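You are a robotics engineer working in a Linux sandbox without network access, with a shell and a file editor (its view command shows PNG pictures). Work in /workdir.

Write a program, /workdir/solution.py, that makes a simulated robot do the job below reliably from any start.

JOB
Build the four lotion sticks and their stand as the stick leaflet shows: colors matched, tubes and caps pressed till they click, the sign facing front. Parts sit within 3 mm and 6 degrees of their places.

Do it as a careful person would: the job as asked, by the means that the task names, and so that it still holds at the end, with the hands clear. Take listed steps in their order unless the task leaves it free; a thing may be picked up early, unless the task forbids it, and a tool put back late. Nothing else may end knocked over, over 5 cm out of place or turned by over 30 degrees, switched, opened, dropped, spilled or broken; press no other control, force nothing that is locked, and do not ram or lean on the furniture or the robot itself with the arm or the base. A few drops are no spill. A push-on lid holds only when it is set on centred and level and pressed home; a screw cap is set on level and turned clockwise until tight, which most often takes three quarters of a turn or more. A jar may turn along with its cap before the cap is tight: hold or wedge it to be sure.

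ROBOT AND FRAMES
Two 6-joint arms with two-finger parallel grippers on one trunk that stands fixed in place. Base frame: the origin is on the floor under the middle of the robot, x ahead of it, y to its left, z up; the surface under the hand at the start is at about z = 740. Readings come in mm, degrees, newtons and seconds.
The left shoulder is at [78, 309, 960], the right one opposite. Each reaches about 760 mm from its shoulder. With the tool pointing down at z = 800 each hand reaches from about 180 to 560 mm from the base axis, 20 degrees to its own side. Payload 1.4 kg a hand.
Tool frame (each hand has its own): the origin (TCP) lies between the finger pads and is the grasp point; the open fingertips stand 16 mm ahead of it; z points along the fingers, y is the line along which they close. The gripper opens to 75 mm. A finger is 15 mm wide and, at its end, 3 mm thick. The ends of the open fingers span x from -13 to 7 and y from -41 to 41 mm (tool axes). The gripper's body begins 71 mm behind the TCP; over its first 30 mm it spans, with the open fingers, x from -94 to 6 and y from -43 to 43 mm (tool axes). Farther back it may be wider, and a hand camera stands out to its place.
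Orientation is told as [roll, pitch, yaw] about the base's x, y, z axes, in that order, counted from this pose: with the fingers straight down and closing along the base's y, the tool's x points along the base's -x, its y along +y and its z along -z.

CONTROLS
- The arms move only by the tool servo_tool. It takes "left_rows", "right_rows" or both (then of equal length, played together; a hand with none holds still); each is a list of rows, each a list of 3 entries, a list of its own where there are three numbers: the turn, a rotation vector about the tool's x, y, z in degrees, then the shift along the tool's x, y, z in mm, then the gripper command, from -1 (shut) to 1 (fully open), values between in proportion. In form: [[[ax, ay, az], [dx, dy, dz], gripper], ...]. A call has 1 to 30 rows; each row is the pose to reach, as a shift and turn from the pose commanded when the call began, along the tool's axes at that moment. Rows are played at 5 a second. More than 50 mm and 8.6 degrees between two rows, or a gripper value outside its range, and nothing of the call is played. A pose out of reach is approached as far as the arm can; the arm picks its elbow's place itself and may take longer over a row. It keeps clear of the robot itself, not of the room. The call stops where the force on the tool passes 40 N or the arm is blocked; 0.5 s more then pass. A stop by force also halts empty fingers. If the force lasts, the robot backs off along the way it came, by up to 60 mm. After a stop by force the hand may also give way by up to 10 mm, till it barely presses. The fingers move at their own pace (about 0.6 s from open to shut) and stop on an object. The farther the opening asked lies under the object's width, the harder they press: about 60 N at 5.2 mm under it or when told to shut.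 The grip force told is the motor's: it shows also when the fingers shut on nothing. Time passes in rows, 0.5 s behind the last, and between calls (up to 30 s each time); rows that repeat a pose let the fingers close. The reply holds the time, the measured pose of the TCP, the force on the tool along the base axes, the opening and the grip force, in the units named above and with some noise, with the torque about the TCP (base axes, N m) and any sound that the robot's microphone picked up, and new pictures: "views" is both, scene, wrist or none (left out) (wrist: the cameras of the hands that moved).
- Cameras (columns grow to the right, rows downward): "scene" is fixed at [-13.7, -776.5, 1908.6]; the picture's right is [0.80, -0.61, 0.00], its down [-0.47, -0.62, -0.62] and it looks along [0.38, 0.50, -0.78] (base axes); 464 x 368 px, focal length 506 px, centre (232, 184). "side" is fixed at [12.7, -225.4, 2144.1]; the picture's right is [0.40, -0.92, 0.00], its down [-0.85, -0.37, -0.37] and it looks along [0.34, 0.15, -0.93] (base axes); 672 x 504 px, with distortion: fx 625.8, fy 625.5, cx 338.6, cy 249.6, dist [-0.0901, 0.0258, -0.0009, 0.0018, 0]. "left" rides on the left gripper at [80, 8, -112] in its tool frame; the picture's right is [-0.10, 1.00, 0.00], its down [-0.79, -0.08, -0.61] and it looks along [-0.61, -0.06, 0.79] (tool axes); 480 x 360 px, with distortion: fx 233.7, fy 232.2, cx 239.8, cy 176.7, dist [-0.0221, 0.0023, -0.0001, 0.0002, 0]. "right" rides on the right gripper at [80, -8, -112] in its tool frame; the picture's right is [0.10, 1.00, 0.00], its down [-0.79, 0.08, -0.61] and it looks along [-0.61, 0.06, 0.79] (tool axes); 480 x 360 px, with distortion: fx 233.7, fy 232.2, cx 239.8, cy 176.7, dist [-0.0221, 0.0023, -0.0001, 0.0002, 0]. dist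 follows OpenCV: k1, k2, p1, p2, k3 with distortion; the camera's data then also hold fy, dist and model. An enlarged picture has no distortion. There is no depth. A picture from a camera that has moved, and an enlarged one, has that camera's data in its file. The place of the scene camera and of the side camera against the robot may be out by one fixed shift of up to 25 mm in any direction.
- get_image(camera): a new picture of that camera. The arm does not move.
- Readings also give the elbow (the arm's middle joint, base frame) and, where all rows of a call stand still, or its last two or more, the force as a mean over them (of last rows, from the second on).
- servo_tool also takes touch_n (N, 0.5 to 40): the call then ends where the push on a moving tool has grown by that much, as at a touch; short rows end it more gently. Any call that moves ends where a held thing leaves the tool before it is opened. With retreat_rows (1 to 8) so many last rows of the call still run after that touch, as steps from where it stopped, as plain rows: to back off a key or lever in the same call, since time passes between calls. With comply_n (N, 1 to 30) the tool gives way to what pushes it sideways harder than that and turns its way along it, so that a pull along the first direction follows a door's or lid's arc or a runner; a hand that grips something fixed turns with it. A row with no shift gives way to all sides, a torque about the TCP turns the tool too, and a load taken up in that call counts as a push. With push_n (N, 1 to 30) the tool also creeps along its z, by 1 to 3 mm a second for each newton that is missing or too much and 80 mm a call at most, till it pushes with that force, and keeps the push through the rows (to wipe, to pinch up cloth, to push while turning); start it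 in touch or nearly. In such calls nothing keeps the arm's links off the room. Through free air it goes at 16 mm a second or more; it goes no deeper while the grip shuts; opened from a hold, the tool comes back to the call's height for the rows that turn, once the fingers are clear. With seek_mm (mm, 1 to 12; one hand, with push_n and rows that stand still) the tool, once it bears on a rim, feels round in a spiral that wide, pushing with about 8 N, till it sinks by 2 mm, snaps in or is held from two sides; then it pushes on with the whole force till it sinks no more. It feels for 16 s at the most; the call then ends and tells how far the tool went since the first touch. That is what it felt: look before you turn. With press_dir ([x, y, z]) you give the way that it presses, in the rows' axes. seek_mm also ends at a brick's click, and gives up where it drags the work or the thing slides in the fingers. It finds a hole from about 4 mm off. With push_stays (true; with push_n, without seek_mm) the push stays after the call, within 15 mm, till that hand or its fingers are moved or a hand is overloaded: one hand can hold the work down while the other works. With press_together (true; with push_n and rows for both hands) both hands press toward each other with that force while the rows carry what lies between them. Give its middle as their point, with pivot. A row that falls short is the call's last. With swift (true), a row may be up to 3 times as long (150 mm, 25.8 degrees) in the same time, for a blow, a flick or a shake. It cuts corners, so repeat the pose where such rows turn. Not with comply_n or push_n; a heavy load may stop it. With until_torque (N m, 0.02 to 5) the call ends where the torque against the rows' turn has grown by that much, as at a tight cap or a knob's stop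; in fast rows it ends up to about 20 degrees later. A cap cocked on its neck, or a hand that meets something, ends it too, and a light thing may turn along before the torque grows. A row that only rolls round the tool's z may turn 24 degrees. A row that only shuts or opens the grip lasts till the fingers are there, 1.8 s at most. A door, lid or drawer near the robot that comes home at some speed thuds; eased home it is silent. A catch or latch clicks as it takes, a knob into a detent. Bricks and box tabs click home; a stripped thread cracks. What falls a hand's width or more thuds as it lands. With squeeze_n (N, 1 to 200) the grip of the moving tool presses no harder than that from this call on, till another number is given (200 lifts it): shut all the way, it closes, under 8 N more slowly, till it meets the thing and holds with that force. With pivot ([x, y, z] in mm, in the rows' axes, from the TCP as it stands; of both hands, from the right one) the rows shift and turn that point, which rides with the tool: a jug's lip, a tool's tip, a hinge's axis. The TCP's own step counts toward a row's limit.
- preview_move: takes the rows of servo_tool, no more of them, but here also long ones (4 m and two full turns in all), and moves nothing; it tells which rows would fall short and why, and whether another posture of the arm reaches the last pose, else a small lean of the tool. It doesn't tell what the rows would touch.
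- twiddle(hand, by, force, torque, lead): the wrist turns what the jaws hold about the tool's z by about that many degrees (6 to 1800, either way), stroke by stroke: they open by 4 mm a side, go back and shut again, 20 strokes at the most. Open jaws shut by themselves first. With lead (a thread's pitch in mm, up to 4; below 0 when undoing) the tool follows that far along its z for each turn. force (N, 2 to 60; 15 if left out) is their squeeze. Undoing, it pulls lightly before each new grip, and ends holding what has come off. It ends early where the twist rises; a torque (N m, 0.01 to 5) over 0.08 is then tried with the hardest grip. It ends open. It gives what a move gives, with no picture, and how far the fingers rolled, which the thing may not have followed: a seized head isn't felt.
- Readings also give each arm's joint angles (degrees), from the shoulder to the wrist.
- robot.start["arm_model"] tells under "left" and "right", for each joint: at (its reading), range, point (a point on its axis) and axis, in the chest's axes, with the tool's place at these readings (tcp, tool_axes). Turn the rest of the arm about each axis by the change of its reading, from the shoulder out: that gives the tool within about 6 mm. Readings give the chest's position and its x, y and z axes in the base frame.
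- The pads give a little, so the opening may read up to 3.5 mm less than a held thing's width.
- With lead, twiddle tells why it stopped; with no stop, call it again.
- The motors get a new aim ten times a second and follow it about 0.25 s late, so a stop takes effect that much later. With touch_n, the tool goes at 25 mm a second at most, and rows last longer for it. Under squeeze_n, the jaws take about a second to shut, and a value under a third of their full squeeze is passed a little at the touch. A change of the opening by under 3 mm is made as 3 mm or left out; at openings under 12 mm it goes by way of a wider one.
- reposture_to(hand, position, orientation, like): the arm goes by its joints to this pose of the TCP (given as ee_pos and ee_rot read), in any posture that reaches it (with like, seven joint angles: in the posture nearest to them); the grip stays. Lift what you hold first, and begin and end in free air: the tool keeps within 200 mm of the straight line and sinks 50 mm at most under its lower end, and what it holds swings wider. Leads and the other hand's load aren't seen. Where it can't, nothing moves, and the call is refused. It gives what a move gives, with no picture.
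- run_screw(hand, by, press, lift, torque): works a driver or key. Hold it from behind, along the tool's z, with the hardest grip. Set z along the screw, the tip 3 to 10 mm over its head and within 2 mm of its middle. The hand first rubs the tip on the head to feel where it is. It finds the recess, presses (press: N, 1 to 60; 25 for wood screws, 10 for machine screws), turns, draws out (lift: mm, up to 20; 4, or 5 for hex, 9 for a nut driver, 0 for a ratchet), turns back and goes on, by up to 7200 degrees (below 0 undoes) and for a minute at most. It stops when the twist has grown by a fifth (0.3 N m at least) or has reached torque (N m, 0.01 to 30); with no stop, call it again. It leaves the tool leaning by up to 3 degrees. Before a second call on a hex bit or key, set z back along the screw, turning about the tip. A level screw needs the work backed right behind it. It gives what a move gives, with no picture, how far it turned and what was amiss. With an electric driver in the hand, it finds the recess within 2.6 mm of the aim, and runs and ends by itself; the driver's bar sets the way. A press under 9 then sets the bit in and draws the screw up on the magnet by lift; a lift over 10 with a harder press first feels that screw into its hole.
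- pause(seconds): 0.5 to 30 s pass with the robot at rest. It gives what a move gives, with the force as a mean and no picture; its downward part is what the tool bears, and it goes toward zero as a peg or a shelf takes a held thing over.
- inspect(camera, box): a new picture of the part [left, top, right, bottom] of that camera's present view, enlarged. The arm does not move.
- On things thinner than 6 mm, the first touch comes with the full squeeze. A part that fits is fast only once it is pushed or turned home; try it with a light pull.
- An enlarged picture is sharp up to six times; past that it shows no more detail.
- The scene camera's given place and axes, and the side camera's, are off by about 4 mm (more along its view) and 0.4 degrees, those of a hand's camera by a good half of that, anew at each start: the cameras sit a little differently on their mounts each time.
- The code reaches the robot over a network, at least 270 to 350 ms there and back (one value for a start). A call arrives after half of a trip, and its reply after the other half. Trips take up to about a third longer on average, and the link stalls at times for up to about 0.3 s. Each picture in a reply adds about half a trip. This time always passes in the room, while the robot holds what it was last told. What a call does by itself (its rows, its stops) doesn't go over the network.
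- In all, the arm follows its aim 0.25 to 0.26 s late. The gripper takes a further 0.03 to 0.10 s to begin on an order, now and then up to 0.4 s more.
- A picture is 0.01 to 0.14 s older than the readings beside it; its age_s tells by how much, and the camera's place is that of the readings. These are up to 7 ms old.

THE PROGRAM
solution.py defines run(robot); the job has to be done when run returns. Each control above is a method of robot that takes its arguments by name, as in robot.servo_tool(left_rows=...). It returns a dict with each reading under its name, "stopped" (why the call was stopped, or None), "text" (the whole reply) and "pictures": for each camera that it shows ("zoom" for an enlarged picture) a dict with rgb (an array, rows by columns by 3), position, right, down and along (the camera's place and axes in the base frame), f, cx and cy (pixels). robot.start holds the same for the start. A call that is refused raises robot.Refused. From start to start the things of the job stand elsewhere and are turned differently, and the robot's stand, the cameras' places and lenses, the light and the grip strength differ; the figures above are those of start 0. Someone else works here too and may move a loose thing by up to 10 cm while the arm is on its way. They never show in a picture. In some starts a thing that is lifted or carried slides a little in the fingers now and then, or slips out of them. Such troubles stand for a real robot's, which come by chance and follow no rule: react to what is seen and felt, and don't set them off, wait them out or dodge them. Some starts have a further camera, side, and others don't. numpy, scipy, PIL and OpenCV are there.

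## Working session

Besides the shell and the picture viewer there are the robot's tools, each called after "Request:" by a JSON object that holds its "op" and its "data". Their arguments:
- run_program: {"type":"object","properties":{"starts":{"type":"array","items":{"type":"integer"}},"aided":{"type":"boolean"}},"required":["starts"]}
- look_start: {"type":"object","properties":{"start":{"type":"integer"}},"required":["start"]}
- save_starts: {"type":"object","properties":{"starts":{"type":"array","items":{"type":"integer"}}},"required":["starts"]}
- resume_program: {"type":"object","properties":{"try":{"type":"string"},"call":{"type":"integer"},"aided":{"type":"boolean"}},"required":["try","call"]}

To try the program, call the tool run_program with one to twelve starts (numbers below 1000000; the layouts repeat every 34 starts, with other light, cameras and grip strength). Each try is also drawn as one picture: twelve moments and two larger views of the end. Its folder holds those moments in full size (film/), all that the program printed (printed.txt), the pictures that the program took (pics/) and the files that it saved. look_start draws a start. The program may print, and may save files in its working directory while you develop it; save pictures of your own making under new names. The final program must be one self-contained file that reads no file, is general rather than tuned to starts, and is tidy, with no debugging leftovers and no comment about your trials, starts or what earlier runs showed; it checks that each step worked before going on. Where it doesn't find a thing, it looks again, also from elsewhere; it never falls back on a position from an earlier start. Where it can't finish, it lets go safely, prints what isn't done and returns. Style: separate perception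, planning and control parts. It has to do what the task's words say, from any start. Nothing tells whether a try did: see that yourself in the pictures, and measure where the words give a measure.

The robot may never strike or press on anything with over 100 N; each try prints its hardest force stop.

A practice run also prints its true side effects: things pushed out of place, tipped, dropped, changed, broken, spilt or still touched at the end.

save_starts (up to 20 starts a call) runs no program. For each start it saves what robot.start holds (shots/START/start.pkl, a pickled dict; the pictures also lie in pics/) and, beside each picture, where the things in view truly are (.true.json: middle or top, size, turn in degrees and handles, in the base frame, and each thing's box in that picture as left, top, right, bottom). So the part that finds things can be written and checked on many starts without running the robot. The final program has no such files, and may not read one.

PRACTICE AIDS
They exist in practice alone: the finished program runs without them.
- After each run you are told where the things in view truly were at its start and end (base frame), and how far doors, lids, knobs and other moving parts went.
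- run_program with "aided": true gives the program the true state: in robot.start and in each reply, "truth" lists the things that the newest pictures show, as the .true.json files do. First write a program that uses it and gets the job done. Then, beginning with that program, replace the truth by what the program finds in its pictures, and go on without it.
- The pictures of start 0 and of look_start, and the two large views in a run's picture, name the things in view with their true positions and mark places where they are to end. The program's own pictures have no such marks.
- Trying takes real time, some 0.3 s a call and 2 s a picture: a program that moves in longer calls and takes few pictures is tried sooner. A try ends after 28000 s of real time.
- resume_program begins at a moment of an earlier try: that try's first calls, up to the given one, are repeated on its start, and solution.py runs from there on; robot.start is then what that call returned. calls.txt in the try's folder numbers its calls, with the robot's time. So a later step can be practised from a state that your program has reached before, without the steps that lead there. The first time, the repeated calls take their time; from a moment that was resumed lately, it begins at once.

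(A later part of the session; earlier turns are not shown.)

```bash
cd /workdir && cat src/60_building.py
```

```text
# ======================================================================================
# Control 3: setting a held part into its seat
# ======================================================================================

HOVER = 2.5
PROBE = 3.5
AIM = 0.9
ASKEW = 5.0


class Fitter:
    """Feels a part into its seat: aim by eye just above the mouth, dip a little, see whether it went in."""

    def __init__(self, scout, part, seat):
        self.scout, self.driver, self.world = scout, scout.driver, scout.world
        self.part, self.seat, self.arm, self.handling = part, seat, part.carrier, HANDLING[part.kind]
        self.bases = bases_of(self.world, part)
        self.eyes = [self.arm]

    def target(self, height=0.0):
        return shift(Z * height) @ true_seat(self.world, self.part, self.seat)

    def tool(self, height):
        return self.target(height) @ inverse(self.part.place)

    def offset(self):
        return offset(self.part, self.target())

    def foot(self, height):
        """Points of the part's foot when it is so high above its seat."""
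        skin = self.part.shape.skin
        return apply(self.target(height), skin[(skin[:, 2] < 3) & (abs(skin[:, 0]) > abs(skin[:, 0]).max() - 35)])

    def look(self, touched=False):
        """Measures the part and what it goes into; returns what was seen."""
        stand = self.world.stand
        self.part.loosen(np.multiply(CARRIED, 1.0 if touched else 0.3))
        if touched:
            stand.loosen(TOUCHED)
        for base in self.bases:
            base.put(stand.pose @ home(self.world, base), UPRIGHT if base.kind == "post" else SEATED, stand)
            base.loosen(np.multiply(ROCKED, touched))
        things = [self.part] + (self.bases or [stand])
        points = np.vstack([thing.skin for thing in [self.part] + self.bases] + [self.foot(self.handling.mouth)])
        seen = []
        for arm in self.eyes:
            seen += self.scout.look(arm, things, points, 12, sure=seen)
        return seen

    def watch(self):
        """Looks again as the part goes down; one that goes askew has caught on its seat and mustn't be let go."""
        seen = self.look(touched=True)
        if self.offset()[0] > ASKEW or (self.part.kind == "sign" and self.part not in seen):
            raise Failed(f"the {self.part.name} has caught on its seat")

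    def carry(self):
        """Carries the part over the stand; returns what is seen from there."""
        self.driver.park(self.world.other(self.arm))
        self.driver.travel(self.arm, self.tool(self.handling.clear + 18))
        self.part.loosen(CARRIED)
        return self.scout.look(self.arm, [self.world.stand]) + self.look()

    def come(self):
        """Brings the part to just above its seat."""
        driver, stand, handling = self.driver, self.world.stand, self.handling
        if stand not in self.carry():
            if not self.scout.confirm(stand):
                stand.lose()
                raise Failed("the stand isn't where it was")
            self.carry()
        if self.part.kind == "sign":
            self.add_eye()
        if handling.clear > handling.mouth:
            driver.line(self.arm, self.tool(handling.clear + 6), rest=1)
            self.look()
            driver.line(self.arm, self.tool(handling.mouth + 10), pace=8, rest=1)

    def add_eye(self):
        """Brings the other hand's camera to watch from the side."""
        other, mouth = self.world.other(self.arm), self.handling.mouth
        points = np.vstack([self.foot(mouth + height) for height in (-8 if self.bases else 1, 3, 12)])
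        if self.scout.go_to_see(other, points, [self.part] + self.bases, points.mean(0) - self.arm.camera[:3, 3]):
            self.eyes = [other, self.arm]
            self.scout.look(other, [self.world.stand])
            self.look()

    def aim(self):
        gain = 1.0
        for landing in range(8):
            step = difference(self.tool(self.handling.mouth + HOVER), self.arm.pose)
            self.driver.land(self.arm, nudge(self.arm.pose, gain * step))
            self.look()
            beside = self.offset()[0]
            if beside < AIM * (1 + 0.1 * landing):
                break
            gain = 1.0 if beside > 2 or landing == 0 else 0.6

    def dip(self):
        """Lowers the part a little into the mouth; False if it stays on the rim or slips off beside it."""
        depth = self.handling.mouth - PROBE
        for _ in range(2):
            self.driver.line(self.arm, shift(Z * min(depth - self.offset()[1], -1)) @ self.arm.pose, pace=1.4)
            self.look(touched=True)
            beside, above = self.offset()
            if not depth + 1 < above < self.handling.mouth - 1:
                break
        return above < depth + 1.5 and beside < 2

    def enter(self):
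        for attempt in range(8):
            if len(self.eyes) == 1 and (attempt >= 2 or self.part.kind in ("cap", "post", "sign")):
                self.add_eye()
            self.aim()
            if self.dip():
                return
            self.driver.line(self.arm, shift(Z * (self.handling.mouth + 8 - self.offset()[1])) @ self.arm.pose, pace=3)
            self.look(touched=True)
        raise Failed(f"the {self.part.name} doesn't go in")

    def lower(self):
        """Guides the part down inside its seat, as far as it goes freely."""
        above, lowest = self.offset()[1], self.handling.short + 2
        while above > lowest + 5:
            self.driver.line(self.arm, self.tool(max(above - 14, lowest)), pace=3)
            self.watch()
            before, above = above, self.offset()[1]
            if before - above < 2:
                break

    def centre(self):
        """Evens out a part just above its seat, where it may lean on what guides it."""
        for _ in range(5):
            if self.offset()[0] < AIM:
                break
            self.driver.line(self.arm, self.tool(2.5), pace=2, rest=1)
            self.watch()

    def press(self):
        """Pushes the part home, harder and harder till it clicks or is seen to be down."""
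        driver, handling = self.driver, self.handling
        for force in (4, 10, 15, 20, 25, 30, 30) if handling.snaps else (4, 6, 9):
            if force > 4 or not handling.short:
                aside = 0.7 * (self.target()[:2, 3] - self.part.pose[:2, 3])
                driver.push(self.arm, force, 7, aside, **({} if handling.snaps else {"comply_n": 2}))
            if not handling.snaps:
                self.watch()
            if driver.heard_click() if handling.snaps else self.offset()[1] < 3 + 2 * handling.short:
                return
        raise Failed(f"the {self.part.name} doesn't go home")

    def fit(self):
        self.come()
        self.driver.sounds.clear()
        self.enter()
        self.lower()
        if self.part.kind == "sign":
            self.centre()
        self.press()
        self.driver.relax(self.arm)


# ======================================================================================
# Control 4: the job
# ======================================================================================

TRIES = 5
TRAY_LEEWAY = 48.0


class Builder:
    """Takes the leaflet's steps in their order and tries again where one doesn't work."""

    def __init__(self, driver):
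        self.driver, self.world, self.scout = driver, driver.world, Scout(driver)
        self.leeway = TRAY_LEEWAY

    def approach(self, arm, thing, hold, opening):
        """Brings the open fingers to a pose in a thing's axes."""
        driver = self.driver
        driver.park(self.world.other(arm))
        driver.travel(arm, thing.pose @ hold @ shift(0, 0, -BACK_OFF), opening)
        for back in (BACK_OFF, 22):
            if back < BACK_OFF:
                driver.line(arm, thing.pose @ hold @ shift(0, 0, -back), rest=1)
            if thing not in self.scout.look(arm, [thing]):
                thing.lose()
                raise Failed(f"the {thing.name} isn't where it was")
        if not reaches(arm, thing.pose @ hold, slack=2):
            raise NoWay(f"the {thing.name} is farther away than it seemed")
        driver.line(arm, thing.pose @ hold @ shift(0, 0, -6))
        driver.line(arm, thing.pose @ hold)
        driver.settle(arm, thing.pose @ hold)

    def drag_stand(self):
        """Slides the stand towards the work place as far as one grip takes it, bearing most of its weight."""
        driver, stand = self.driver, self.world.stand
        self.scout.locate(stand)
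        arm, pinch, path = plan_drag(self.world)
        self.approach(arm, stand, pinch, PINCH_OPENING)
        driver.push(arm, 5, 9)
        driver.grip(arm, 0, squeeze_n=200)
        pinch = inverse(stand.pose) @ arm.pose
        driver.haul(arm, [shift(Z * 4.5) @ pose @ pinch for pose in [stand.pose] + path])
        driver.relax(arm)
        pose = arm.pose @ inverse(pinch)
        stand.put(standing(*pose[:2, 3], TABLE_Z, yaw_of(pose)), SLID_ALONG if arm.opening > 20 else SPOTTED)
        driver.grip(arm, PINCH_OPENING - 8)
        driver.line(arm, shift(Z * 60) @ arm.pose, rest=1)
        if not self.scout.confirm(stand, [arm]):
            stand.lose()
            raise Failed("the stand didn't follow the hand")

    def take(self, part, plan):
        """Grips and lifts a part, unless the hand holds it already."""
        if plan.pick is None:
            return
        driver, arm, handling = self.driver, plan.arm, HANDLING[part.kind]
        self.approach(arm, part, plan.pick @ plan.hold, handling.width + 22)
        way, start = drawn_in(arm, part, plan.hold, self.leeway) if part.kind == "sign" else (0, None)
        driver.grip(arm, 0, squeeze_n=12)
        if not -3.5 < arm.opening - handling.width < (20 if part.kind == "sign" else 2):
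            part.loosen(NUDGED if part.carrier else SHIFTED)
            raise Failed(f"the fingers missed the {part.name}")
        part.put(arm.pose @ between_pads(inverse(arm.pose) @ part.pose @ plan.pick, plan.hold), GRIPPED, arm)
        arm.held = part
        if part.kind == "sign":
            self.leeway -= way
            self.draw_in(arm, start)
        else:
            driver.grip(arm, 0, squeeze_n=handling.squeeze)
        driver.line(arm, shift(Z * LIFT) @ arm.pose, pace=8, rest=1)
        driver.grip(arm, 0, squeeze_n=handling.squeeze)
        if -3.5 < arm.opening - handling.width < 2 and self.scout.confirm(part, [arm]):
            return
        if part.kind != "sign":
            driver.line(arm, shift(-Z * LIFT) @ arm.pose, pace=8)
            driver.relax(arm)
            self.release(arm, part.pose, SHIFTED)
        raise Failed(f"the fingers took the {part.name} badly")

    def draw_in(self, arm, tool):
        """Draws the sign to where it can be lifted; a full grip would wedge it in its racks."""
        for _ in range(3):
            self.driver.line(arm, tool, pace=5, rest=1)
            self.driver.grip(arm, 0, squeeze_n=HANDLING["sign"].squeeze / 2)
            if reaches(arm, shift(Z * LIFT) @ arm.pose, slack=-5):
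                break

    def release(self, arm, pose, spread, carrier=None):
        """Lets go of a part, which then settles at about this pose, and backs off."""
        driver, part = self.driver, arm.held
        part.put(pose, spread, carrier)
        arm.held = None
        driver.grip(arm, HANDLING[part.kind].width + 10, squeeze_n=200)
        driver.line(arm, arm.pose @ shift(0, 0, -BACK_OFF), rest=1)

    def set_aside(self, part):
        """Sets a part down on the bare table, from where it can be taken anew."""
        driver, plan = self.driver, plan_aside(self.world, part)
        if plan is None:
            if not part.carrier:
                part.lose()
            raise Failed(f"no hand can move the {part.name}")
        arm = plan.arm
        self.take(part, plan)
        driver.park(self.world.other(arm))
        driver.travel(arm, shift(Z * LIFT) @ plan.end @ inverse(part.place))
        part.loosen(CARRIED)
        self.scout.look(arm, [part])
        driver.line(arm, shift(Z * 8) @ plan.end @ inverse(part.place), pace=8, rest=1)
        driver.push(arm, 3, 10)
        driver.relax(arm)
        upright = standing(*part.pose[:2, 3], TABLE_Z, yaw_of(part.pose))
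        self.release(arm, plan.end if part.lying else upright, SHIFTED)
        if not self.scout.confirm(part, [arm]):
            part.lose()

    def assemble(self, part, plan):
        """Takes a part, sets it into a seat and checks that it sits there."""
        scout, stand = self.scout, self.world.stand
        seat = inverse(stand.pose) @ plan.end
        self.take(part, plan)
        fitter = Fitter(scout, part, seat)
        fitter.fit()
        part.built = HANDLING[part.kind].snaps
        self.release(plan.arm, fitter.target(), SEATED, stand)
        eyes = [arm for arm in fitter.eyes if part.kind != "sign" or arm is not plan.arm]
        if scout.confirm(part, eyes, lambda: sits_right(part, stand.pose @ seat)):
            if part.kind == "post":
                scout.find_slot(plan.arm, part)
            part.built = part.kind != "post" or abs(difference(home(self.world, part), part.place)[5]) < 6
        elif not part.built:
            if not scout.confirm(part):
                part.lose()
            raise Failed(f"the {part.name} isn't in its seat")

    def place(self, part):
        """Brings a part to its place, or else makes that possible."""
        world, stand = self.world, self.world.stand
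        self.scout.locate(stand)
        self.scout.locate(part)
        goals = [(cost, stand.pose @ seat) for cost, seat in seats_for(world, part)]
        plan = None if part.lying else plan_transfer(world, part, goals)
        if plan:
            self.assemble(part, plan)
        elif part.lying or part.carrier in world.arms or at_work_place(stand):
            self.set_aside(part)
        else:
            self.drag_stand()

    def recover(self):
        """Gets both hands into free air."""
        for arm in self.world.arms:
            try:
                if not arm.held and self.driver.asked[arm.name] == 0:
                    self.driver.grip(arm, min(arm.opening + 15, WIDEST), squeeze_n=200)
                lift = raised(arm, arm.angles, min(arm.pose[2, 3] + 70, 990))
                if lift:
                    self.driver.follow(arm, lift, 10, rest=1)
                if arm.held:
                    arm.held.loosen(SLID)
                    self.scout.look(arm, [arm.held])
            except Failed as trouble:
                print(trouble)

    def persist(self, done, step):
        """Repeats a step till it is done."""
        for _ in range(TRIES):
            if done():
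                break
            try:
                step()
            except (Failed, self.driver.robot.Refused) as trouble:
                print(trouble)
                self.recover()

    def empty_hands(self):
        for arm in self.world.arms:
            self.persist(lambda: not arm.held, lambda: self.set_aside(arm.held))

    def build(self):
        """Goes through the leaflet's steps; a part that resists is tried again after the others of its kind."""
        world = self.world
        self.scout.balance_colours()
        self.scout.survey()
        self.persist(lambda: world.stand.known and at_work_place(world.stand), self.drag_stand)
        for parts in world.parts.values():
            for part in parts * 2:
                self.persist(lambda: part.built, lambda: self.place(part))
                self.empty_hands()
            if not all(part.built for part in parts):
                return

    def finish(self):
        for arm in self.world.arms:
            self.persist(lambda: is_parked(arm), lambda: self.driver.park(arm))


def between_pads(grasp, hold):
    """A part's pose in the tool's axes once the closing pads have centred and squared it."""
    planned = inverse(hold)
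    pad = apply(hold, PAD)
    moved = (apply(grasp, pad) - PAD) * (1, 0, 1)
    return shift(moved) @ nudge(planned, np.r_[0, 0, 0, 0, difference(grasp, planned)[4], 0], PAD)


def run(robot):
    builder = Builder(Driver(robot))
    try:
        builder.build()
    except (Failed, robot.Refused) as trouble:
        print(trouble)
    builder.finish()
    left = [part.name for parts in builder.world.parts.values() for part in parts if not part.built]
    print("Not done: " + ", ".join(left) if left else "All parts are in place.")
```

```bash
cd /workdir && cat src/55_looking.py src/50_control.py
```

```text
# ======================================================================================
# Control 2: looking for things
# ======================================================================================


def on_table(point, margin):
    return 150 - margin < point[0] < 700 + margin and -680 - margin < point[1] < 560 + margin


def white_balance(arm, view):
    """The gains that give the mat in front of the robot its usual colour."""
    spots = [(x, y, TABLE_Z) for x in range(190, 380, 8) for y in range(-500, 460, 8)]
    spots = apply(inverse(arm.camera), spots)
    eye = arm.mount[:3, 3]
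    free = view.shows(view.pixels(spots)) & ~arm.hand[0].hides(apply(arm.mount, spots), eye, 3)
    return np.divide(MATERIALS["mat"][0], np.median(view.sample(view.pixels(spots[free])[None])[0], axis=0) + 1)


def ways_to_rest(thing):
    """The poses in which a thing may stand, and those in which a stick's part may lie once it has got lost."""
    yaws = {"stand": range(0, 360, 6), "tray": range(-120, -59, 4), "sign": range(0, 360, 6), "post": range(0, 90, 15)}
    yield [standing(0, 0, TABLE_Z if thing.kind in ("stand", "tray") else TRAY_Z, yaw)
           for yaw in yaws.get(thing.kind, [0 if thing.last_seen is None else yaw_of(thing.last_seen)])]
    if thing.colour and thing.last_seen is not None:
        yield thing.shape.on_side(TRAY_Z, 12)


class Scout:
    """Finds and measures things with the hands' cameras."""

    def __init__(self, driver):
        self.driver, self.world = driver, driver.world

    def look(self, arm, things, points=None, margin=10.0, sure=()):
        """Measures things anew in one enlarged picture of them, or of the points; returns what was seen."""
        view = self.driver.picture(arm, np.vstack([t.skin for t in things]) if points is None else points, margin)
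        seen = []
        for thing in things:
            if thing not in seen:
                seen += self.world.measure(arm, view, thing, thing in sure)
        return seen

    def go_to_see(self, arm, points, but=(), across=None):
        """Takes a hand to where its camera sees the points; False if there is no such place."""
        for tool in itertools.islice(vantages(self.world, arm, points, but, across), 8):
            try:
                self.driver.travel(arm, tool, WIDEST)
                return True
            except NoWay:
                continue
        return False

    def free_arms(self, point):
        return sorted((arm for arm in self.world.arms if not arm.held), key=lambda arm: length(arm.chain.foot - point))

    def confirm(self, thing, eyes=(), test=lambda: True):
        """Whether a thing is about where it is thought to be and passes a test.

        The hands `eyes` look from where they are; if that leaves a doubt, the free ones look from elsewhere.
        """
        if thing in [seen for arm in eyes for seen in self.look(arm, [thing], margin=20)] and test():
            return True
        edgewise = thing.pose[:3, 0] if thing.kind == "sign" else None
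        for arm in self.free_arms(thing.middle):
            self.driver.park(self.world.other(arm))
            if (self.go_to_see(arm, thing.skin, [thing], edgewise) and thing in self.look(arm, [thing], margin=20)
                    and test()):
                return True
        return False

    def guesses(self, arm, view, thing, allowed, most):
        """Guesses (score, pose) at a thing's place, best first; `most` for each way in which it may rest."""
        world, guesses = self.world, []
        others = [other for other in world.known() if other is not thing and other.kind != "tray"]
        for rests in ways_to_rest(thing):
            found = search(view, arm.camera, thing.shape, thing.material, rests, allowed,
                           world.in_the_way(arm.camera, [thing]),
                           [other.skin for other in others if other.material == thing.material])
            if thing.kind not in ("stand", "tray"):
                found = [(score, shift(Z * (world.floor(apply(pose, thing.shape.middle)) - TRAY_Z)) @ pose)
                         for score, pose in found]
            guesses += [(score, pose) for score, pose in found if thing.kind == "tray" or all(
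                gap_between((thing.shape, pose), (other.shape, other.pose)) > -4 for other in others)][:most]
        return sorted(guesses, key=lambda guess: -guess[0])

    def best_match(self, arm, view, thing, poses):
        """Puts a thing at the pose that fits a picture best, and returns that match."""
        def match_at(pose):
            thing.put(pose, DROPPED if lean(pose) > 45 else SPOTTED)
            return self.world.match(arm, view, [thing])

        scores = [fit.support[0] * np.sqrt(fit.seen[0]) for fit in (match_at(pose).fit for pose in poses)]
        return match_at(poses[np.argmax(scores)])

    def find(self, arm, view, thing, allowed=on_table):
        """Looks for a thing in a picture and checks the best guesses in enlarged ones."""
        world, tried = self.world, []
        for score, pose in self.guesses(arm, view, thing, allowed, 12):
            near = apply(pose, thing.shape.middle)
            if score < 0.2 or len(tried) == 3:
                break
            if any(length(near - other) < 20 for other in tried):
                continue
            tried.append(near)
            close = self.driver.picture(arm, apply(pose, thing.shape.skin), 20)
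            guesses = self.guesses(arm, close, thing, lambda point, margin: length((point - near)[:2]) < 30 + margin, 4)
            match = self.best_match(arm, close, thing, [pose] + [guess for _, guess in guesses])
            support, seen = match.fit.support[0], match.fit.seen[0]
            if min(support, seen) > 0.6 or (thing.kind == "tray" and support > 0.85 and seen > 0.45):
                if thing.kind == "tray":
                    pose = nudge(thing.pose, match.fit.values[6:])
                    pose = arm.camera @ inverse(nudge(arm.camera, match.fit.values[:6])) @ pose
                    thing.place = standing(*pose[:2, 3], TABLE_Z, yaw_of(pose))
                else:
                    world.accept(match)
                if thing.kind != "post" or self.find_slot(arm, thing):
                    return True
            thing.place = None
        return False

    def find_slot(self, arm, post):
        """Turns a post's model so that its slot is where a picture of its top shows it; False if none does."""
        view = self.driver.picture(arm, post.skin[post.shape.skin[:, 2] > 100], 6)
        if post not in self.world.measure(arm, view, post):
            return False
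        places = [place for _, place in turned(post.place, 90)]
        shades = [slot_shade(view, inverse(arm.camera) @ pose) for _, pose in turned(post.pose, 90)]
        darkest, second = sorted(shades)[:2]
        if darkest < 0.7 * second:
            post.place = places[np.argmin(shades)]
        return darkest < 0.7 * second

    def survey(self):
        """Looks for whatever isn't known from a few high places."""
        world, driver = self.world, self.driver
        for arm, tray in zip(world.arms, world.trays):
            kinds = ("dial", "tube", "post") if arm.side > 0 else ("cap", "refill", "sign")
            wanted = [world.stand, tray] + [part for kind in kinds for part in world.parts[kind]]
            middle = 320 * arm.side - 50
            for place, heading, tilt in (((370, 90 * arm.side - 50, 1020), -15 * arm.side, 14),
                                         ((350, middle, 1030), 0, 10), ((420, middle, 1060), 0, 30),
                                         ((420, middle + 70, 1060), 0, 30), ((420, middle - 70, 1060), 0, 30)):
                driver.travel(arm, tool_pose(place, heading, tilt))
                view = driver.picture(arm)
                if world.stand.known:
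                    world.measure(arm, view, world.stand)
                for thing in wanted:
                    if not thing.known and (thing is world.stand or place[1] * arm.side > 150):
                        self.find(arm, view, thing, lambda p, m: on_table(p, m) and (
                            thing.kind != "tray" or p[1] * arm.side > 0))
                if all(thing.known for thing in wanted):
                    break
            driver.park(arm)
        for tube in world.parts["tube"]:
            if tube.known and world.trays[0].known:
                tube.place = standing(*tube.place[:3, 3], yaw_of(world.trays[0].pose))

    def balance_colours(self):
        for arm in self.world.arms:
            self.driver.travel(arm, tool_pose((300, 300 * arm.side, 1000), 0), WIDEST)
            arm.gain = white_balance(arm, self.driver.picture(arm))

    def locate(self, thing):
        """Finds a thing that isn't known: first from here, then round where it was last seen, then all over."""
        world, driver = self.world, self.driver
        if thing.known:
            return
        hints = [] if thing.last_seen is None else [apply(thing.last_seen, thing.shape.middle)]
        if any(self.seek(arm, thing) for spot in hints for arm in self.free_arms(spot)[:1]):
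            return
        for spot in hints * 2 + [(x, y) for x in (520, 300) for y in (-50, 250, -350)]:
            area = np.array([(spot[0] + x, spot[1] + y, TABLE_Z + 20)
                             for x, y in itertools.product(range(-100, 101, 50), repeat=2)])
            for arm in self.free_arms(area[12]):
                if length((arm.chain.foot - area[12])[:2]) < 720:
                    driver.park(world.other(arm))
                    if self.go_to_see(arm, area, across=area[12] - arm.camera[:3, 3]) and self.seek(arm, thing):
                        return
        raise Failed(f"the {thing.name} is nowhere to be seen")

    def seek(self, arm, thing):
        view = self.driver.picture(arm)
        if self.world.stand.known:
            self.world.measure(arm, view, self.world.stand)
        return self.find(arm, view, thing)


# ======================================================================================
# Control 1: moving the arms
# ======================================================================================

ROW_MM, ROW_DEGREES = 42.0, 7.5
SWERVE = np.array([0.45, 0, 0, 0, 0.6, 0.8])


def downward(arm, force):
    """The options of a move that presses straight down."""
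    return {"push_n": force, "press_dir": (-arm.pose[2, :3]).tolist()}


class Driver:
    """Moves the arms and takes pictures."""

    def __init__(self, robot):
        self.robot = robot
        pictures = {name: robot.get_image(camera=name)["pictures"][name] for name in ("left", "right")}
        self.world = World(robot.start, pictures)
        self.asked = {arm.name: WIDEST for arm in self.world.arms}
        self.sounds = []

    def call(self, name, **arguments):
        reply = getattr(self.robot, name)(**arguments)
        for arm in self.world.arms:
            if f"{arm.name}_ee_pos" in reply:
                arm.read(reply)
        self.sounds += [line for line in reply["text"].splitlines() if line.startswith("heard")]
        for arm in self.world.arms:
            part = arm.held
            if part and (arm.opening < HANDLING[part.kind].width / 2
                         or f"{arm.name} hand): the held thing left" in (reply.get("stopped") or "")):
                part.lose()
                arm.held = None
                raise Failed(f"the {part.name} isn't in the fingers")
        return reply

    def heard_click(self):
        return any(word in sound for sound in self.sounds for word in ("snap", "click"))

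    def rows(self, arm, readings):
        """Poses, as the arm would read them, as the argument of a move."""
        back, grip = inverse(arm.reading), 2 * self.asked[arm.name] / WIDEST - 1
        return {f"{arm.name}_rows": [[turn_of(back @ pose).tolist(), (back @ pose)[:3, 3].tolist(), grip]
                                     for pose in readings]}

    def play(self, arm, readings, **options):
        return self.call("servo_tool", **self.rows(arm, readings), **options)

    def allows(self, arm, path):
        """Whether the robot finds a path of joint angles clear of itself."""
        readings = [arm.chain.forward(angles)[0] for angles in path[::-(1 + len(path) // 30)][::-1]]
        return "would meet" not in self.robot.preview_move(**self.rows(arm, readings))["text"]

    def follow(self, arm, path, pace=ROW_MM, rest=0, **options):
        """Moves through joint angles at `pace` mm a row; False if the move was stopped."""
        knots = np.array([arm.angles] + list(path))
        poses = [arm.chain.forward(angles)[0] for angles in knots]
        steps = [difference(b, a) for a, b in zip(poses, poses[1:])]
        cost = np.cumsum([0] + [max(length(s[:3]) / pace, length(s[3:]) / ROW_DEGREES, 1e-6) for s in steps])
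        marks = np.linspace(0, cost[-1], int(cost[-1]) + 2)[1:]
        rows = [arm.chain.forward(angles)[0] for angles in np.transpose([np.interp(marks, cost, k) for k in knots.T])]
        rows += rows[-1:] * rest
        while rows:
            first, rows = rows[:29], rows[29:]
            if self.play(arm, first, **options)["stopped"]:
                return False
        return True

    def travel(self, arm, goal, opening=None):
        """Goes to a pose through free air."""
        if opening is not None:
            self.asked[arm.name] = opening
        paths = itertools.islice(routes(self.world, arm, goal, max(arm.opening, self.asked[arm.name])), 12)
        path = next((path for path in paths if self.allows(arm, path)), None)
        if path is None:
            raise NoWay(f"the {arm.name} hand has no free way to {np.round(goal[:3, 3])}")
        arrived = self.follow(arm, path, 32 if arm.held else ROW_MM, rest=1)
        if not arrived or length(difference(goal, arm.pose)) > 25:
            raise NoWay(f"the {arm.name} hand was stopped on its way")

    def park(self, arm, first=True):
        """Takes a hand out of the way; the other one goes before it if it is shut in."""
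        try:
            if not is_parked(arm):
                self.travel(arm, parking_pose(arm))
        except NoWay:
            if not first:
                raise
            self.park(self.world.other(arm), False)
            self.park(arm, False)

    def line(self, arm, *goals, pace=15.0, **options):
        """Goes straight through poses; False if the move was stopped."""
        path = [arm.angles]
        for goal in goals:
            leg = straight(arm, goal, path[-1])
            if leg is None:
                raise NoWay(f"the {arm.name} hand can't reach {np.round(goal[:3, 3])}")
            path += leg
        return self.follow(arm, path[1:], pace, **options)

    def settle(self, arm, goal):
        """Corrects what friction and sag have left of the pads' way to a pose."""
        for _ in range(4):
            miss = apply(goal, PAD) - apply(arm.pose, PAD)
            if length(miss[:2]) < 0.8 and abs(miss[2]) < 1.2 and length(difference(goal, arm.pose)[3:]) < 1.0:
                break
            self.line(arm, goal)

    def haul(self, arm, goals):
        """Drags a load through poses for as long as it stays in the fingers.

        The soft arm trails behind its command; making up for all of that at once would make it overshoot.
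        """
        aim = arm.pose
        for leg in [goals[k:k + 3] for k in range(0, len(goals), 3)] + [goals[-1:]] * 2:
            lag, aim = difference(arm.pose, aim) * (0.8, 0.8, 0.4, 0.4, 0.4, 0.8), leg[-1]
            if arm.opening < 20 or not self.line(arm, *(nudge(goal, lag) for goal in leg), pace=10):
                break

    def land(self, arm, goal, height=8.0):
        """Comes down on a pose slowly, each joint always from the same side, so that friction acts alike."""
        way = difference(shift(Z * height) @ goal, arm.pose)
        if length(way[:3]) > 25 or length(way[3:]) > 5:
            self.line(arm, shift(Z * height) @ goal, pace=8)
        end = arm.angles_for(goal, arm.angles)
        top = arm.angles_for(shift(Z * height) @ goal, arm.angles)
        if end is None or top is None:
            raise NoWay(f"the {arm.name} hand can't reach {np.round(goal[:3, 3])}")
        rows = [arm.chain.forward(end + (top - end) * down + SWERVE * aside)[0]
                for down, aside in zip((1, 1, 0.83, 0.66, 0.5, 0.33, 0.16, 0), (0.5, 1, 0.75, 0.5, 0.25, 0, 0, 0))]
        self.play(arm, rows)

    def grip(self, arm, opening, **options):
        self.asked[arm.name] = opening
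        self.play(arm, [arm.reading] * 2, **options)

    def push(self, arm, force, rows, aside=(0, 0), **options):
        """Creeps down till the tool pushes with a force."""
        self.play(arm, [shift(*aside, 0) @ arm.reading] * rows, **downward(arm, force), **options)

    def relax(self, arm):
        """Takes the strain out of the soft arm, so that it won't spring when it lets go."""
        self.push(arm, 1, 5, comply_n=1)

    def picture(self, arm, points=None, margin=8.0):
        """A picture of a hand's camera, enlarged so that it just holds the points."""
        if points is None:
            return View(self.call("get_image", camera=arm.name)["pictures"][arm.name], arm.gain)
        seen = apply(inverse(arm.camera), points)
        pixels, size = arm.lens.pixels(seen), arm.lens.size
        extra = margin * arm.lens.focal[0] / max(seen[:, 2].min(), 50)
        low, high = np.clip(pixels.min(0) - extra, 0, size), np.clip(pixels.max(0) + extra, 0, size)
        half = size / 2 * np.clip(((high - low) / size).max(), 1 / 6, 1)
        middle = np.clip((low + high) / 2, half, size - half)
        box = [int(round(value)) for value in (*(middle - half), *(middle + half))]
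        return View(self.call("inspect", camera=arm.name, box=box)["pictures"]["zoom"], arm.gain)
```

```bash
cd /workdir && cat src/42_handling.py src/40_planning.py
```

```text
# ======================================================================================
# Planning 2: how to take a part, and where it goes
# ======================================================================================

WIDEST = 75.0
BACK_OFF = 45.0
LIFT = 40.0
TIP_ROOM = 16.0

# Where the pads take a part, how wide it is there and how hard they squeeze; how far above its seat it
# must come in, meets the seat's mouth and is let go; whether it clicks home; and from what lean it
# settles on its foot.
Handling = namedtuple("Handling", "height width squeeze clear mouth short snaps lean")
HANDLING = {
    "dial": Handling(42, 5.4, 20, WELL_DEPTH, WELL_DEPTH, 0, False, 15),
    "tube": Handling(30, 30.4, 40, 39, 7, 0, True, 12),
    "refill": Handling(49, 23, 25, 45, 45, 12, False, 5),
    "cap": Handling(20, 32, 40, 23, 10, 0, True, 20),
    "post": Handling(122, 16, 40, SOCKET_DEPTH, SOCKET_DEPTH, 0, False, 0),
    "sign": Handling(52, 4, 40, 75, 50, 0, False, 0),
}
SEAT_HEIGHTS = {"dial": 0.0, "tube": 18.0, "refill": 25.0, "cap": 60.0}

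Transfer = namedtuple("Transfer", "arm pick hold end")


def stick_seat(part):
    """Where a part of a stick belongs, in the stand's axes."""
    return shift(*WELLS[part.colour], STAND_TOP - WELL_DEPTH + SEAT_HEIGHTS[part.kind])


def post_seat(socket):
    """The post's slot faces the other socket."""
    return standing(*socket, STAND_TOP - SOCKET_DEPTH, 0 if socket[0] < 0 else 180)


SIGN_SEAT = shift(0, SOCKETS[0][1], STAND_TOP - SOCKET_DEPTH + SLOT_FLOOR)


def turned(seat, step, cost=0.0):
    """A seat in all its turns about the vertical as (cost, pose); `cost` is per degree."""
    return [(cost * abs(yaw), seat @ turn(Z * yaw)) for yaw in range(step - 180, 181, step)]


def seats_for(world, part):
    """(cost, pose in the stand's axes) of the seats that will do for a part.

    A tube's label should face the front; a post that no hand can turn far enough may go in crosswise first.
    """
    if part.kind == "sign":
        return [(0, SIGN_SEAT)]
    if part.kind == "post":
        return turned(post_seat(SOCKETS[world.parts["post"].index(part)]), 90, 1.0)
    return turned(stick_seat(part), 15, 5.0 * (part.kind == "tube"))


def home(world, part):
    """A part's place in the finished build, in the stand's axes."""
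    return min(seats_for(world, part), key=lambda option: option[0])[1]


def bases_of(world, part):
    """The parts that a part goes onto or into."""
    kind = {"tube": "dial", "refill": "tube", "cap": "tube", "sign": "post"}.get(part.kind)
    return [base for base in world.parts.get(kind, []) if base.colour == part.colour]


def true_seat(world, part, seat):
    """A seat in the base frame; a stick's part goes to where the mouth of the part below it is seen."""
    if part.colour:
        for base in bases_of(world, part):
            mouth = apply(base.place, Z * (seat[2, 3] + HANDLING[part.kind].mouth - base.place[2, 3]))
            seat = standing(*mouth[:2], seat[2, 3], yaw_of(seat))
    return world.stand.pose @ seat


def offset(part, pose):
    """How far a part's foot is beside, and how far above, where a pose would have it."""
    ends = np.outer((-1, 1), X) * {"sign": 95, "post": 8}.get(part.kind, 0)
    misses = apply(part.pose, ends) - apply(pose, ends)
    return np.linalg.norm(misses[:, :2], axis=1).max(), misses[:, 2].max()


def sits_right(part, pose):
    """Whether a part is down in a seat at this pose; the sign has the play of its posts."""
    miss = apply(inverse(pose), part.middle) - part.shape.middle
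    return length(miss[:2]) < (7 if part.kind == "sign" else 3) and -8 < miss[2] < 4 and lean(part.pose) < 5


def holds(part):
    """The ways to hold a part, as poses of the tool in its axes.

    A lying part is taken with the fingers slanted towards its foot, so that the wrist can turn it up.
    """
    grip = Z * HANDLING[part.kind].height
    if part.lying:
        grip, axis = apply(part.pose, grip) + Z * max(0, TIP_ROOM - part.shape.half_width), part.pose[:3, 2]
        return np.array([inverse(part.pose) @ tool_pose(grip, bearing(-way * axis), way * slant) @ shift(-PAD)
                         for way in (-1, 1) for slant in (-30, -15, 0, 15, 30, 35, 40, 45)])
    step = {"post": 90, "sign": 180}.get(part.kind, 15)
    tilts = (14, 19) if part.kind == "sign" else (8, 15, 22, 30, 38, 45)
    return np.array([turn(Z * heading) @ tool_pose(grip, 0, tilt) @ shift(-PAD)
                     for heading in range(0, 360, step) for tilt in tilts])


def picks(part, hold):
    """(cost, pose) of a part as the fingers may take it: the thin sign squares up once it is lifted."""
    if part.kind != "sign":
        return [(0, np.eye(4))]
    return [(1.5 * max(abs(over), 6) + 3 * abs(yaw), nudge(np.eye(4), np.r_[0, 0, 0, over, 0, yaw], apply(hold, PAD)))
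            for over in range(-40, 41, 2) for yaw in range(-15, 16, 5)]


def drawn_in(arm, sign, hold, leeway):
    """How far to draw the sign, tray and all, and the tool's pose there.

    Slanted fingers would jam it in its racks, and far out the arm can't hold them upright.
    """
    inward = sign.pose[:3, 1] * np.sign(sign.pose[:3, 1] @ (arm.chain.foot - sign.middle))
    options = [(cost + 0.15 * way, way, shift(way * inward) @ sign.pose @ pick @ hold)
               for way in np.linspace(0, leeway, 9) for cost, pick in picks(sign, hold)]
    for _, way, tool in sorted(options, key=lambda option: option[0]):
        if reaches(arm, tool, shift(Z * LIFT) @ tool, slack=-1):
            return way, tool
    raise NoWay("the sign is out of reach")


def can_take(world, arm, part, tool):
    return (reaches(arm, tool, tool @ shift(0, 0, -BACK_OFF), shift(Z * LIFT) @ tool)
            and all(clearance(world, arm, tool @ shift(0, 0, -back), HANDLING[part.kind].width + 22,
                              [part, *world.arms]) > 2 for back in (0, 20)))


def can_set(world, arm, part, tool):
    handling = HANDLING[part.kind]
    poses = tool, tool @ shift(0, 0, -BACK_OFF), shift(Z * (handling.clear + 18)) @ tool
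    return (reaches(arm, *poses, slack=2 if arm.held is part else 4)
            and clearance(world, arm, shift(Z * handling.short) @ tool, handling.width + 10, [part, *world.arms]) > 0)


def plan_transfer(world, part, goals):
    """The easiest way to bring a part to one of the goals, given as (cost, pose), or None."""
    options, ends = [], np.array([end for _, end in goals])
    for arm in world.arms:
        if arm.held is part:
            starts = [(0, None, inverse(part.place))]
        elif part.carrier in world.arms:
            continue
        else:
            starts = [(cost + awkwardness(arm, part.pose @ pick @ hold), pick, hold)
                      for hold in holds(part) for cost, pick in picks(part, hold)]
        for first, pick, hold in starts:
            tools = ends @ hold
            options += [(first + cost + last, Transfer(arm, pick, hold, end))
                        for (cost, end), last, tool in zip(goals, awkwardness(arm, tools), tools) if tool[2, 2] < -0.5]
    verdicts = {}

    def passes(test, arm, tool):
        key = (test, arm, tuple(np.round(tool, 2).ravel()))
        if key not in verdicts:
            verdicts[key] = test(world, arm, part, tool)
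        return verdicts[key]

    for _, plan in sorted(options, key=lambda option: option[0]):
        if ((plan.pick is None or passes(can_take, plan.arm, part.pose @ plan.pick @ plan.hold))
                and passes(can_set, plan.arm, plan.end @ plan.hold)):
            return plan
    return None


def free_spots(world, part, rests):
    """(cost, pose) of the best places on the bare table for a part in one of its rests: where both hands reach."""
    taken = cKDTree(np.vstack([thing.skin[:, :2] for thing in world.known() if thing.carrier not in world.arms]))
    goals = [(0.1 * length((x - 470, y + 15)), shift(x, y, 0) @ rest)
             for x in range(230, 600, 60) for y in range(-435, 436, 60) for rest in rests]
    return [(cost, pose) for cost, pose in sorted(goals, key=lambda goal: goal[0])
            if taken.query(apply(pose, part.shape.skin)[:, :2], distance_upper_bound=35)[0].min() > 35][:200]


def plan_aside(world, part):
    """How to stand a part on the bare table; a lying one may first be laid where a hand can turn it up."""
    leaning = nudge(np.eye(4), np.r_[0, 0, 0, Y * HANDLING[part.kind].lean * part.lying], X * part.shape.half_width)
    upright = free_spots(world, part, [standing(0, 0, TABLE_Z, yaw) @ leaning for yaw in range(0, 360, 30)])
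    plan = plan_transfer(world, part, upright)
    if plan or not part.lying:
        return plan
    laid = copy.copy(part)
    for cost, pose in free_spots(world, part, part.shape.on_side(TABLE_Z, 45)):
        laid.carrier, laid.place = None, pose
        plan = plan_transfer(world, part, [(cost, pose)])
        if plan and plan_transfer(world, laid, upright):
            return plan
    return None


# ======================================================================================
# Planning 3: sliding the stand to where both hands reach it
# ======================================================================================

WORK_PLACE = standing(295, -15, TABLE_Z, -90)
PINCH_OPENING = 52.0


def at_work_place(stand):
    miss = difference(WORK_PLACE, stand.pose)
    return length(miss[:2]) < 18 and abs(miss[5]) < 7


def stand_path(world):
    """Poses along which the stand slides to the work place, as far from other things as it can."""
    stand, step = world.stand, np.array([15.0, 15.0, 10.0])
    corner = np.array([*WORK_PLACE[:2, 3], yaw_of(WORK_PLACE)]) - step * (5, 20, 0)
    size = np.array([32, 38, 36])
    cells = np.indices(size).reshape(3, -1).T
    others = [thing.skin[:, :2] for thing in world.known() if stand not in (thing, thing.carrier)]
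    others = cKDTree(np.vstack(others + [[(x, y) for x in (140, 710) for y in range(-600, 600, 5)]]))
    rim = np.unique(stand.shape.skin[:, :2].round(-1), axis=0)
    plane = np.stack(np.meshgrid(np.arange(0, 900, 4), np.arange(-600, 500, 4), indexing="ij"), -1)
    room = others.query(plane)[0]
    gaps = np.zeros(size)
    for k in range(size[2]):
        points = (corner + step * cells[k::size[2]])[:, None, :2] + rim @ turn(Z * (corner[2] + k * step[2]))[:2, :2].T
        index = np.round((points - plane[0, 0]) / 4).astype(int)
        gaps[:, :, k] = room[index[..., 0], index[..., 1]].min(1).reshape(size[:2])
    price = 1 + (25 / (gaps.ravel() + 2)) ** 4
    links = []
    for move in itertools.product((-1, 0, 1), repeat=3):
        to = cells + move
        inside = np.flatnonzero(((to >= 0) & (to < size))[:, :2].all(1))
        to = np.ravel_multi_index(to[inside].T, size, mode="wrap")
        links.append((length(move) * (price[inside] + price[to]), inside, to))
    weights, rows, columns = map(np.concatenate, zip(*links))

    def cell(pose):
        index = np.round((np.array([*pose[:2, 3], yaw_of(pose)]) - corner) / step).astype(int)
        return np.ravel_multi_index(index, size, mode=("clip", "clip", "wrap"))

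    onward = dijkstra(coo_matrix((weights, (rows, columns))), indices=cell(WORK_PLACE), return_predecessors=True)[1]
    nodes = [cell(stand.pose)]
    while onward[nodes[-1]] >= 0:
        nodes.append(onward[nodes[-1]])
    path = np.vstack([[*stand.pose[:2, 3], yaw_of(stand.pose)], corner + step * cells[nodes[1:] or nodes]])
    path[:, 2] = np.unwrap(path[:, 2], period=360)
    path[1:-1] = (path[:-2] + path[1:-1] + path[2:]) / 3
    return [standing(x, y, stand.pose[2, 3], yaw) for x, y, yaw in path]


def stand_pinches():
    """Poses of the tool, in the stand's axes, that pinch the wood beside the wells with the fingertips."""
    wells = np.array(list(WELLS.values()))
    sites = [(spot, (90, -90)) for spot in (wells[1:] + wells[:-1]) / 2]
    sites += [((x, -41.4), (0, 180)) for x, _ in wells]
    return [tool_pose((*spot, STAND_TOP - WELL_DEPTH + 1.5 + 0.07 * tilt), heading, tilt) @ shift(0, 0, -16)
            for spot, headings in sites for heading in headings for tilt in (0, 12, 24)]


def plan_drag(world):
    """The hand and pinch that take the stand farthest on its way, and the stand's poses that far."""
    stand, path, options = world.stand, stand_path(world), []
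    for arm, pinch in itertools.product(world.arms, stand_pinches()):
        if reaches(arm, path[0] @ pinch, path[0] @ pinch @ shift(0, 0, -BACK_OFF)):
            angles, count = None, 0
            for pose in path:
                angles = arm.angles_for(pose @ pinch, angles)
                if angles is None or arm.chain.slack(angles) < 4:
                    break
                count += 1
            strain = awkwardness(arm, np.array(path[:count]) @ pinch).mean() + 0.1 * length(pinch[:2, 3])
            options.append((strain / 10 - count - 5 * (count == len(path)), count, arm, pinch))
    riders = [thing for thing in world.known() if stand in (thing, thing.carrier)] + world.arms
    for _, count, arm, pinch in sorted(options, key=lambda option: option[0]):
        if (count > 1 and clearance(world, arm, path[0] @ pinch, PINCH_OPENING, [stand, *world.arms]) > 3
                and all(clearance(world, arm, pose @ pinch, PINCH_OPENING, riders) > 8 for pose in path[:count:2])):
            return arm, pinch, path[1:count]
    raise Failed("no hand can move the stand")


# ======================================================================================
# Planning 1: ways through free air
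# ======================================================================================


class Failed(Exception):
    """A step didn't work."""


class NoWay(Failed):
    """A hand can't get to a pose."""


def gap_between(first, second):
    """About the distance between two bodies, each a (shape, pose)."""
    relative = inverse(first[1]) @ second[1]
    apart = length(apply(relative, second[0].middle) - first[0].middle) - first[0].radius - second[0].radius
    if apart > 30:
        return apart
    gaps = [30.0]
    for shape, points in ((first[0], apply(relative, second[0].skin)),
                          (second[0], apply(inverse(relative), first[0].skin))):
        near = points[np.linalg.norm(points - shape.middle, axis=1) < shape.radius + 30]
        gaps += [shape.gap(near).min()] if len(near) else []
    return min(gaps)


TABLE = Shape().block((-200, -900, 0), (900, 900, TABLE_Z))
BASE = Shape().block((-200, -460, 700), (160, 460, 830))
LEAFLETS = Shape().solid([(x, y, z) for x, z in ((700, TABLE_Z), (790, 1100), (900, TABLE_Z)) for y in (-900, 900)])
MAST = np.array([-60.0, 0.0])


def clearance(world, arm, tool, opening, ignore=(), loaded=False):
    """The least gap that a hand, if `loaded` with what it holds, would leave to anything."""
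    own = [(hand_shape(round(opening)), tool), (CAMERA_ARM, tool)]
    points = apply(tool, np.vstack([shape.skin for shape, _ in own]))
    own += [(arm.held.shape, tool @ arm.held.place)] if loaded and arm.held else []
    others = [(thing.shape, thing.pose) for thing in world.known() if thing not in ignore and thing is not arm.held]
    if world.other(arm) not in ignore:
        others += [world.other(arm).hand, (CAMERA_ARM, world.other(arm).pose)]
    return min([gap_between(a, b) for a in own for b in others] + [world.wall - points[:, 1].max()]
               + [shape.gap(points).min() for shape in (TABLE, BASE, LEAFLETS)])


def elbow_room(world, arm, angles):
    """About the gap that an arm would leave to the other arm, its own shoulder, the wall and the mast."""
    other, links = world.other(arm), arm.chain.bones(angles)
    bones = np.vstack(links)
    return min(cdist(bones, np.vstack(other.chain.bones(other.angles))).min() - 120,
               cdist(links[0], links[2]).min() - 72,
               world.wall - bones[:, 1].max() - 35,
               cdist(bones[:, :2], [MAST]).min() - 130)


def straight(arm, goal, angles):
    """Joint angles along a straight line of the tool, or None where it leaves the arm's reach."""
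    start = arm.pose_at(angles)
    step = difference(goal, start)
    count = int(max(length(step[:3]) / 20, length(step[3:]) / 6)) + 1
    path = []
    for k in range(1, count + 1):
        angles = arm.angles_for(nudge(start, step * k / count), angles)
        if angles is None:
            return None
        path.append(angles)
    return path


def swing(start, end):
    return list(np.linspace(start, end, int(abs(end - start).max() / 4) + 2)[1:])


def raised(arm, angles, height):
    """Joint angles that lift the tool to a height, drawing it in where the arm can't reach otherwise."""
    tool = arm.pose_at(angles)
    if tool[2, 3] >= height:
        return []
    inward = unit((arm.chain.foot - tool[:3, 3]) * (1, 1, 0))
    for back in (0, 20, 40, 70, 110):
        path = straight(arm, shift(Z * (height - tool[2, 3]) + back * inward) @ tool, angles)
        if path and arm.chain.slack(path[-1]) > 1:
            return path
    return None


def routes(world, arm, goal, opening):
    """Paths of joint angles that take the hand to a pose through free air: up, across as low as may be, and down."""
    end = arm.angles_for(goal)
    if end is None:
        return
    ends = [(tool[:3, 3], clearance(world, arm, tool, opening, loaded=True)) for tool in (arm.pose, goal)]
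    room = min([20] + [elbow_room(world, arm, angles) - 2 for angles in (arm.angles, end)])

    def free(angles):
        tool = arm.pose_at(angles)
        wanted = min([18] + [gap - 2 + 0.15 * length((tool[:3, 3] - place)[:2]) for place, gap in ends])
        return (lean(tool) > 80 and elbow_room(world, arm, angles) > room
                and clearance(world, arm, tool, opening, loaded=True) > wanted)

    ramps = []
    for height in (0, 850, 880, 920, 960, 1000, 1040, 1080):
        up, down = raised(arm, arm.angles, height), raised(arm, end, height)
        if up is not None and down is not None and (up or down or not height) and all(map(free, up + down)):
            ramps.append(([arm.angles] + up, down[::-1] + [end]))
    widths = np.linspace(0, 1, 100)[:, None] * (20, 30, 35, 25, 15, 15)
    detours = np.random.default_rng(0).normal(size=widths.shape) * widths
    for detour, (up, down) in itertools.product(detours, ramps):
        middle = np.clip((up[-1] + down[0]) / 2 + detour, *(arm.chain.limits + (1, -1)).T)
        across = swing(up[-1], middle) + swing(middle, down[0])
        if all(map(free, across[2::4] + across)):
            yield up[1:] + across + down[1:]


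def parking_pose(arm):
    return tool_pose((290, 350 * arm.side, 1000), 0, 5)


def is_parked(arm):
    return length(difference(parking_pose(arm), arm.pose)) < 40


def reaches(arm, *poses, slack=4.0):
    angles = None
    for pose in poses:
        angles = arm.angles_for(pose, angles)
        if angles is None or arm.chain.slack(angles) < slack:
            return False
    return True


def awkwardness(arm, tools):
    """How far tool poses are from the one that presses best: tilted 15 degrees away from the arm's foot."""
    outward = unit((tools[..., :3, 3] - arm.chain.foot) * (1, 1, 0))
    easy = outward * np.sin(np.radians(15)) - Z * np.cos(np.radians(15))
    tilt = np.arccos(np.clip((tools[..., :3, 2] * easy).sum(-1), -1, 1))
    roll = np.arccos(np.clip((tools[..., :3, 1] * cross(Z, outward)).sum(-1), -1, 1))
    return np.degrees(tilt + 0.15 * roll) + 0.05 * np.linalg.norm(tools[..., :3, 3] - arm.chain.foot, axis=-1)


def vantages(world, arm, points, but=(), across=None):
    """Poses, best first, from which a hand's camera sees points past its own fingers.

    The things `but` may hide the points; a line of sight at right angles to `across` is preferred.
    """
    middle, sight = points.mean(0), unit(np.array([-0.27, 0.0, 1.0]))
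    heading = bearing(middle - arm.chain.foot)
    tools = np.array([tool_pose(middle, heading + by, tilt) @ shift(-sight * distance - arm.mount[:3, 3])
                      for by in range(-75, 76, 15) for tilt in (10, 25, 38, 50, 60)
                      for distance in (250, 300, 350, 400)])
    eyes = (tools @ arm.mount)[:, :3, 3]
    costs = 0.3 * awkwardness(arm, tools) + 0.15 * np.linalg.norm(eyes - middle, axis=1)
    if across is not None:
        costs += 40 * (unit((middle - eyes)[:, :2]) @ unit(across[:2])) ** 2
    bodies = [(thing.shape, thing.pose) for thing in world.known() if thing not in but and thing.kind != "tray"]
    bodies += [world.other(arm).hand, (CAMERA_ARM, world.other(arm).pose), (BASE, np.eye(4))]
    points, backs = points[::1 + len(points) // 40], [(shape, inverse(pose)) for shape, pose in bodies]
    for k, eye in enumerate(eyes):
        hidden = [shape.hides(apply(back, points), apply(back, eye), 1.0)
                  for shape, back in backs + [(hand_shape(round(WIDEST)), inverse(tools[k]))]]
        hidden += [~arm.lens.shows(arm.lens.pixels(apply(inverse(tools[k] @ arm.mount), points)), 20)]
        costs[k] += 100 * np.any(hidden, axis=0).mean()
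    return (tool for tool in tools[np.argsort(costs)]
            if reaches(arm, tool) and elbow_room(world, arm, arm.angles_for(tool)) > 40
            and clearance(world, arm, tool, WIDEST) > 22)
```

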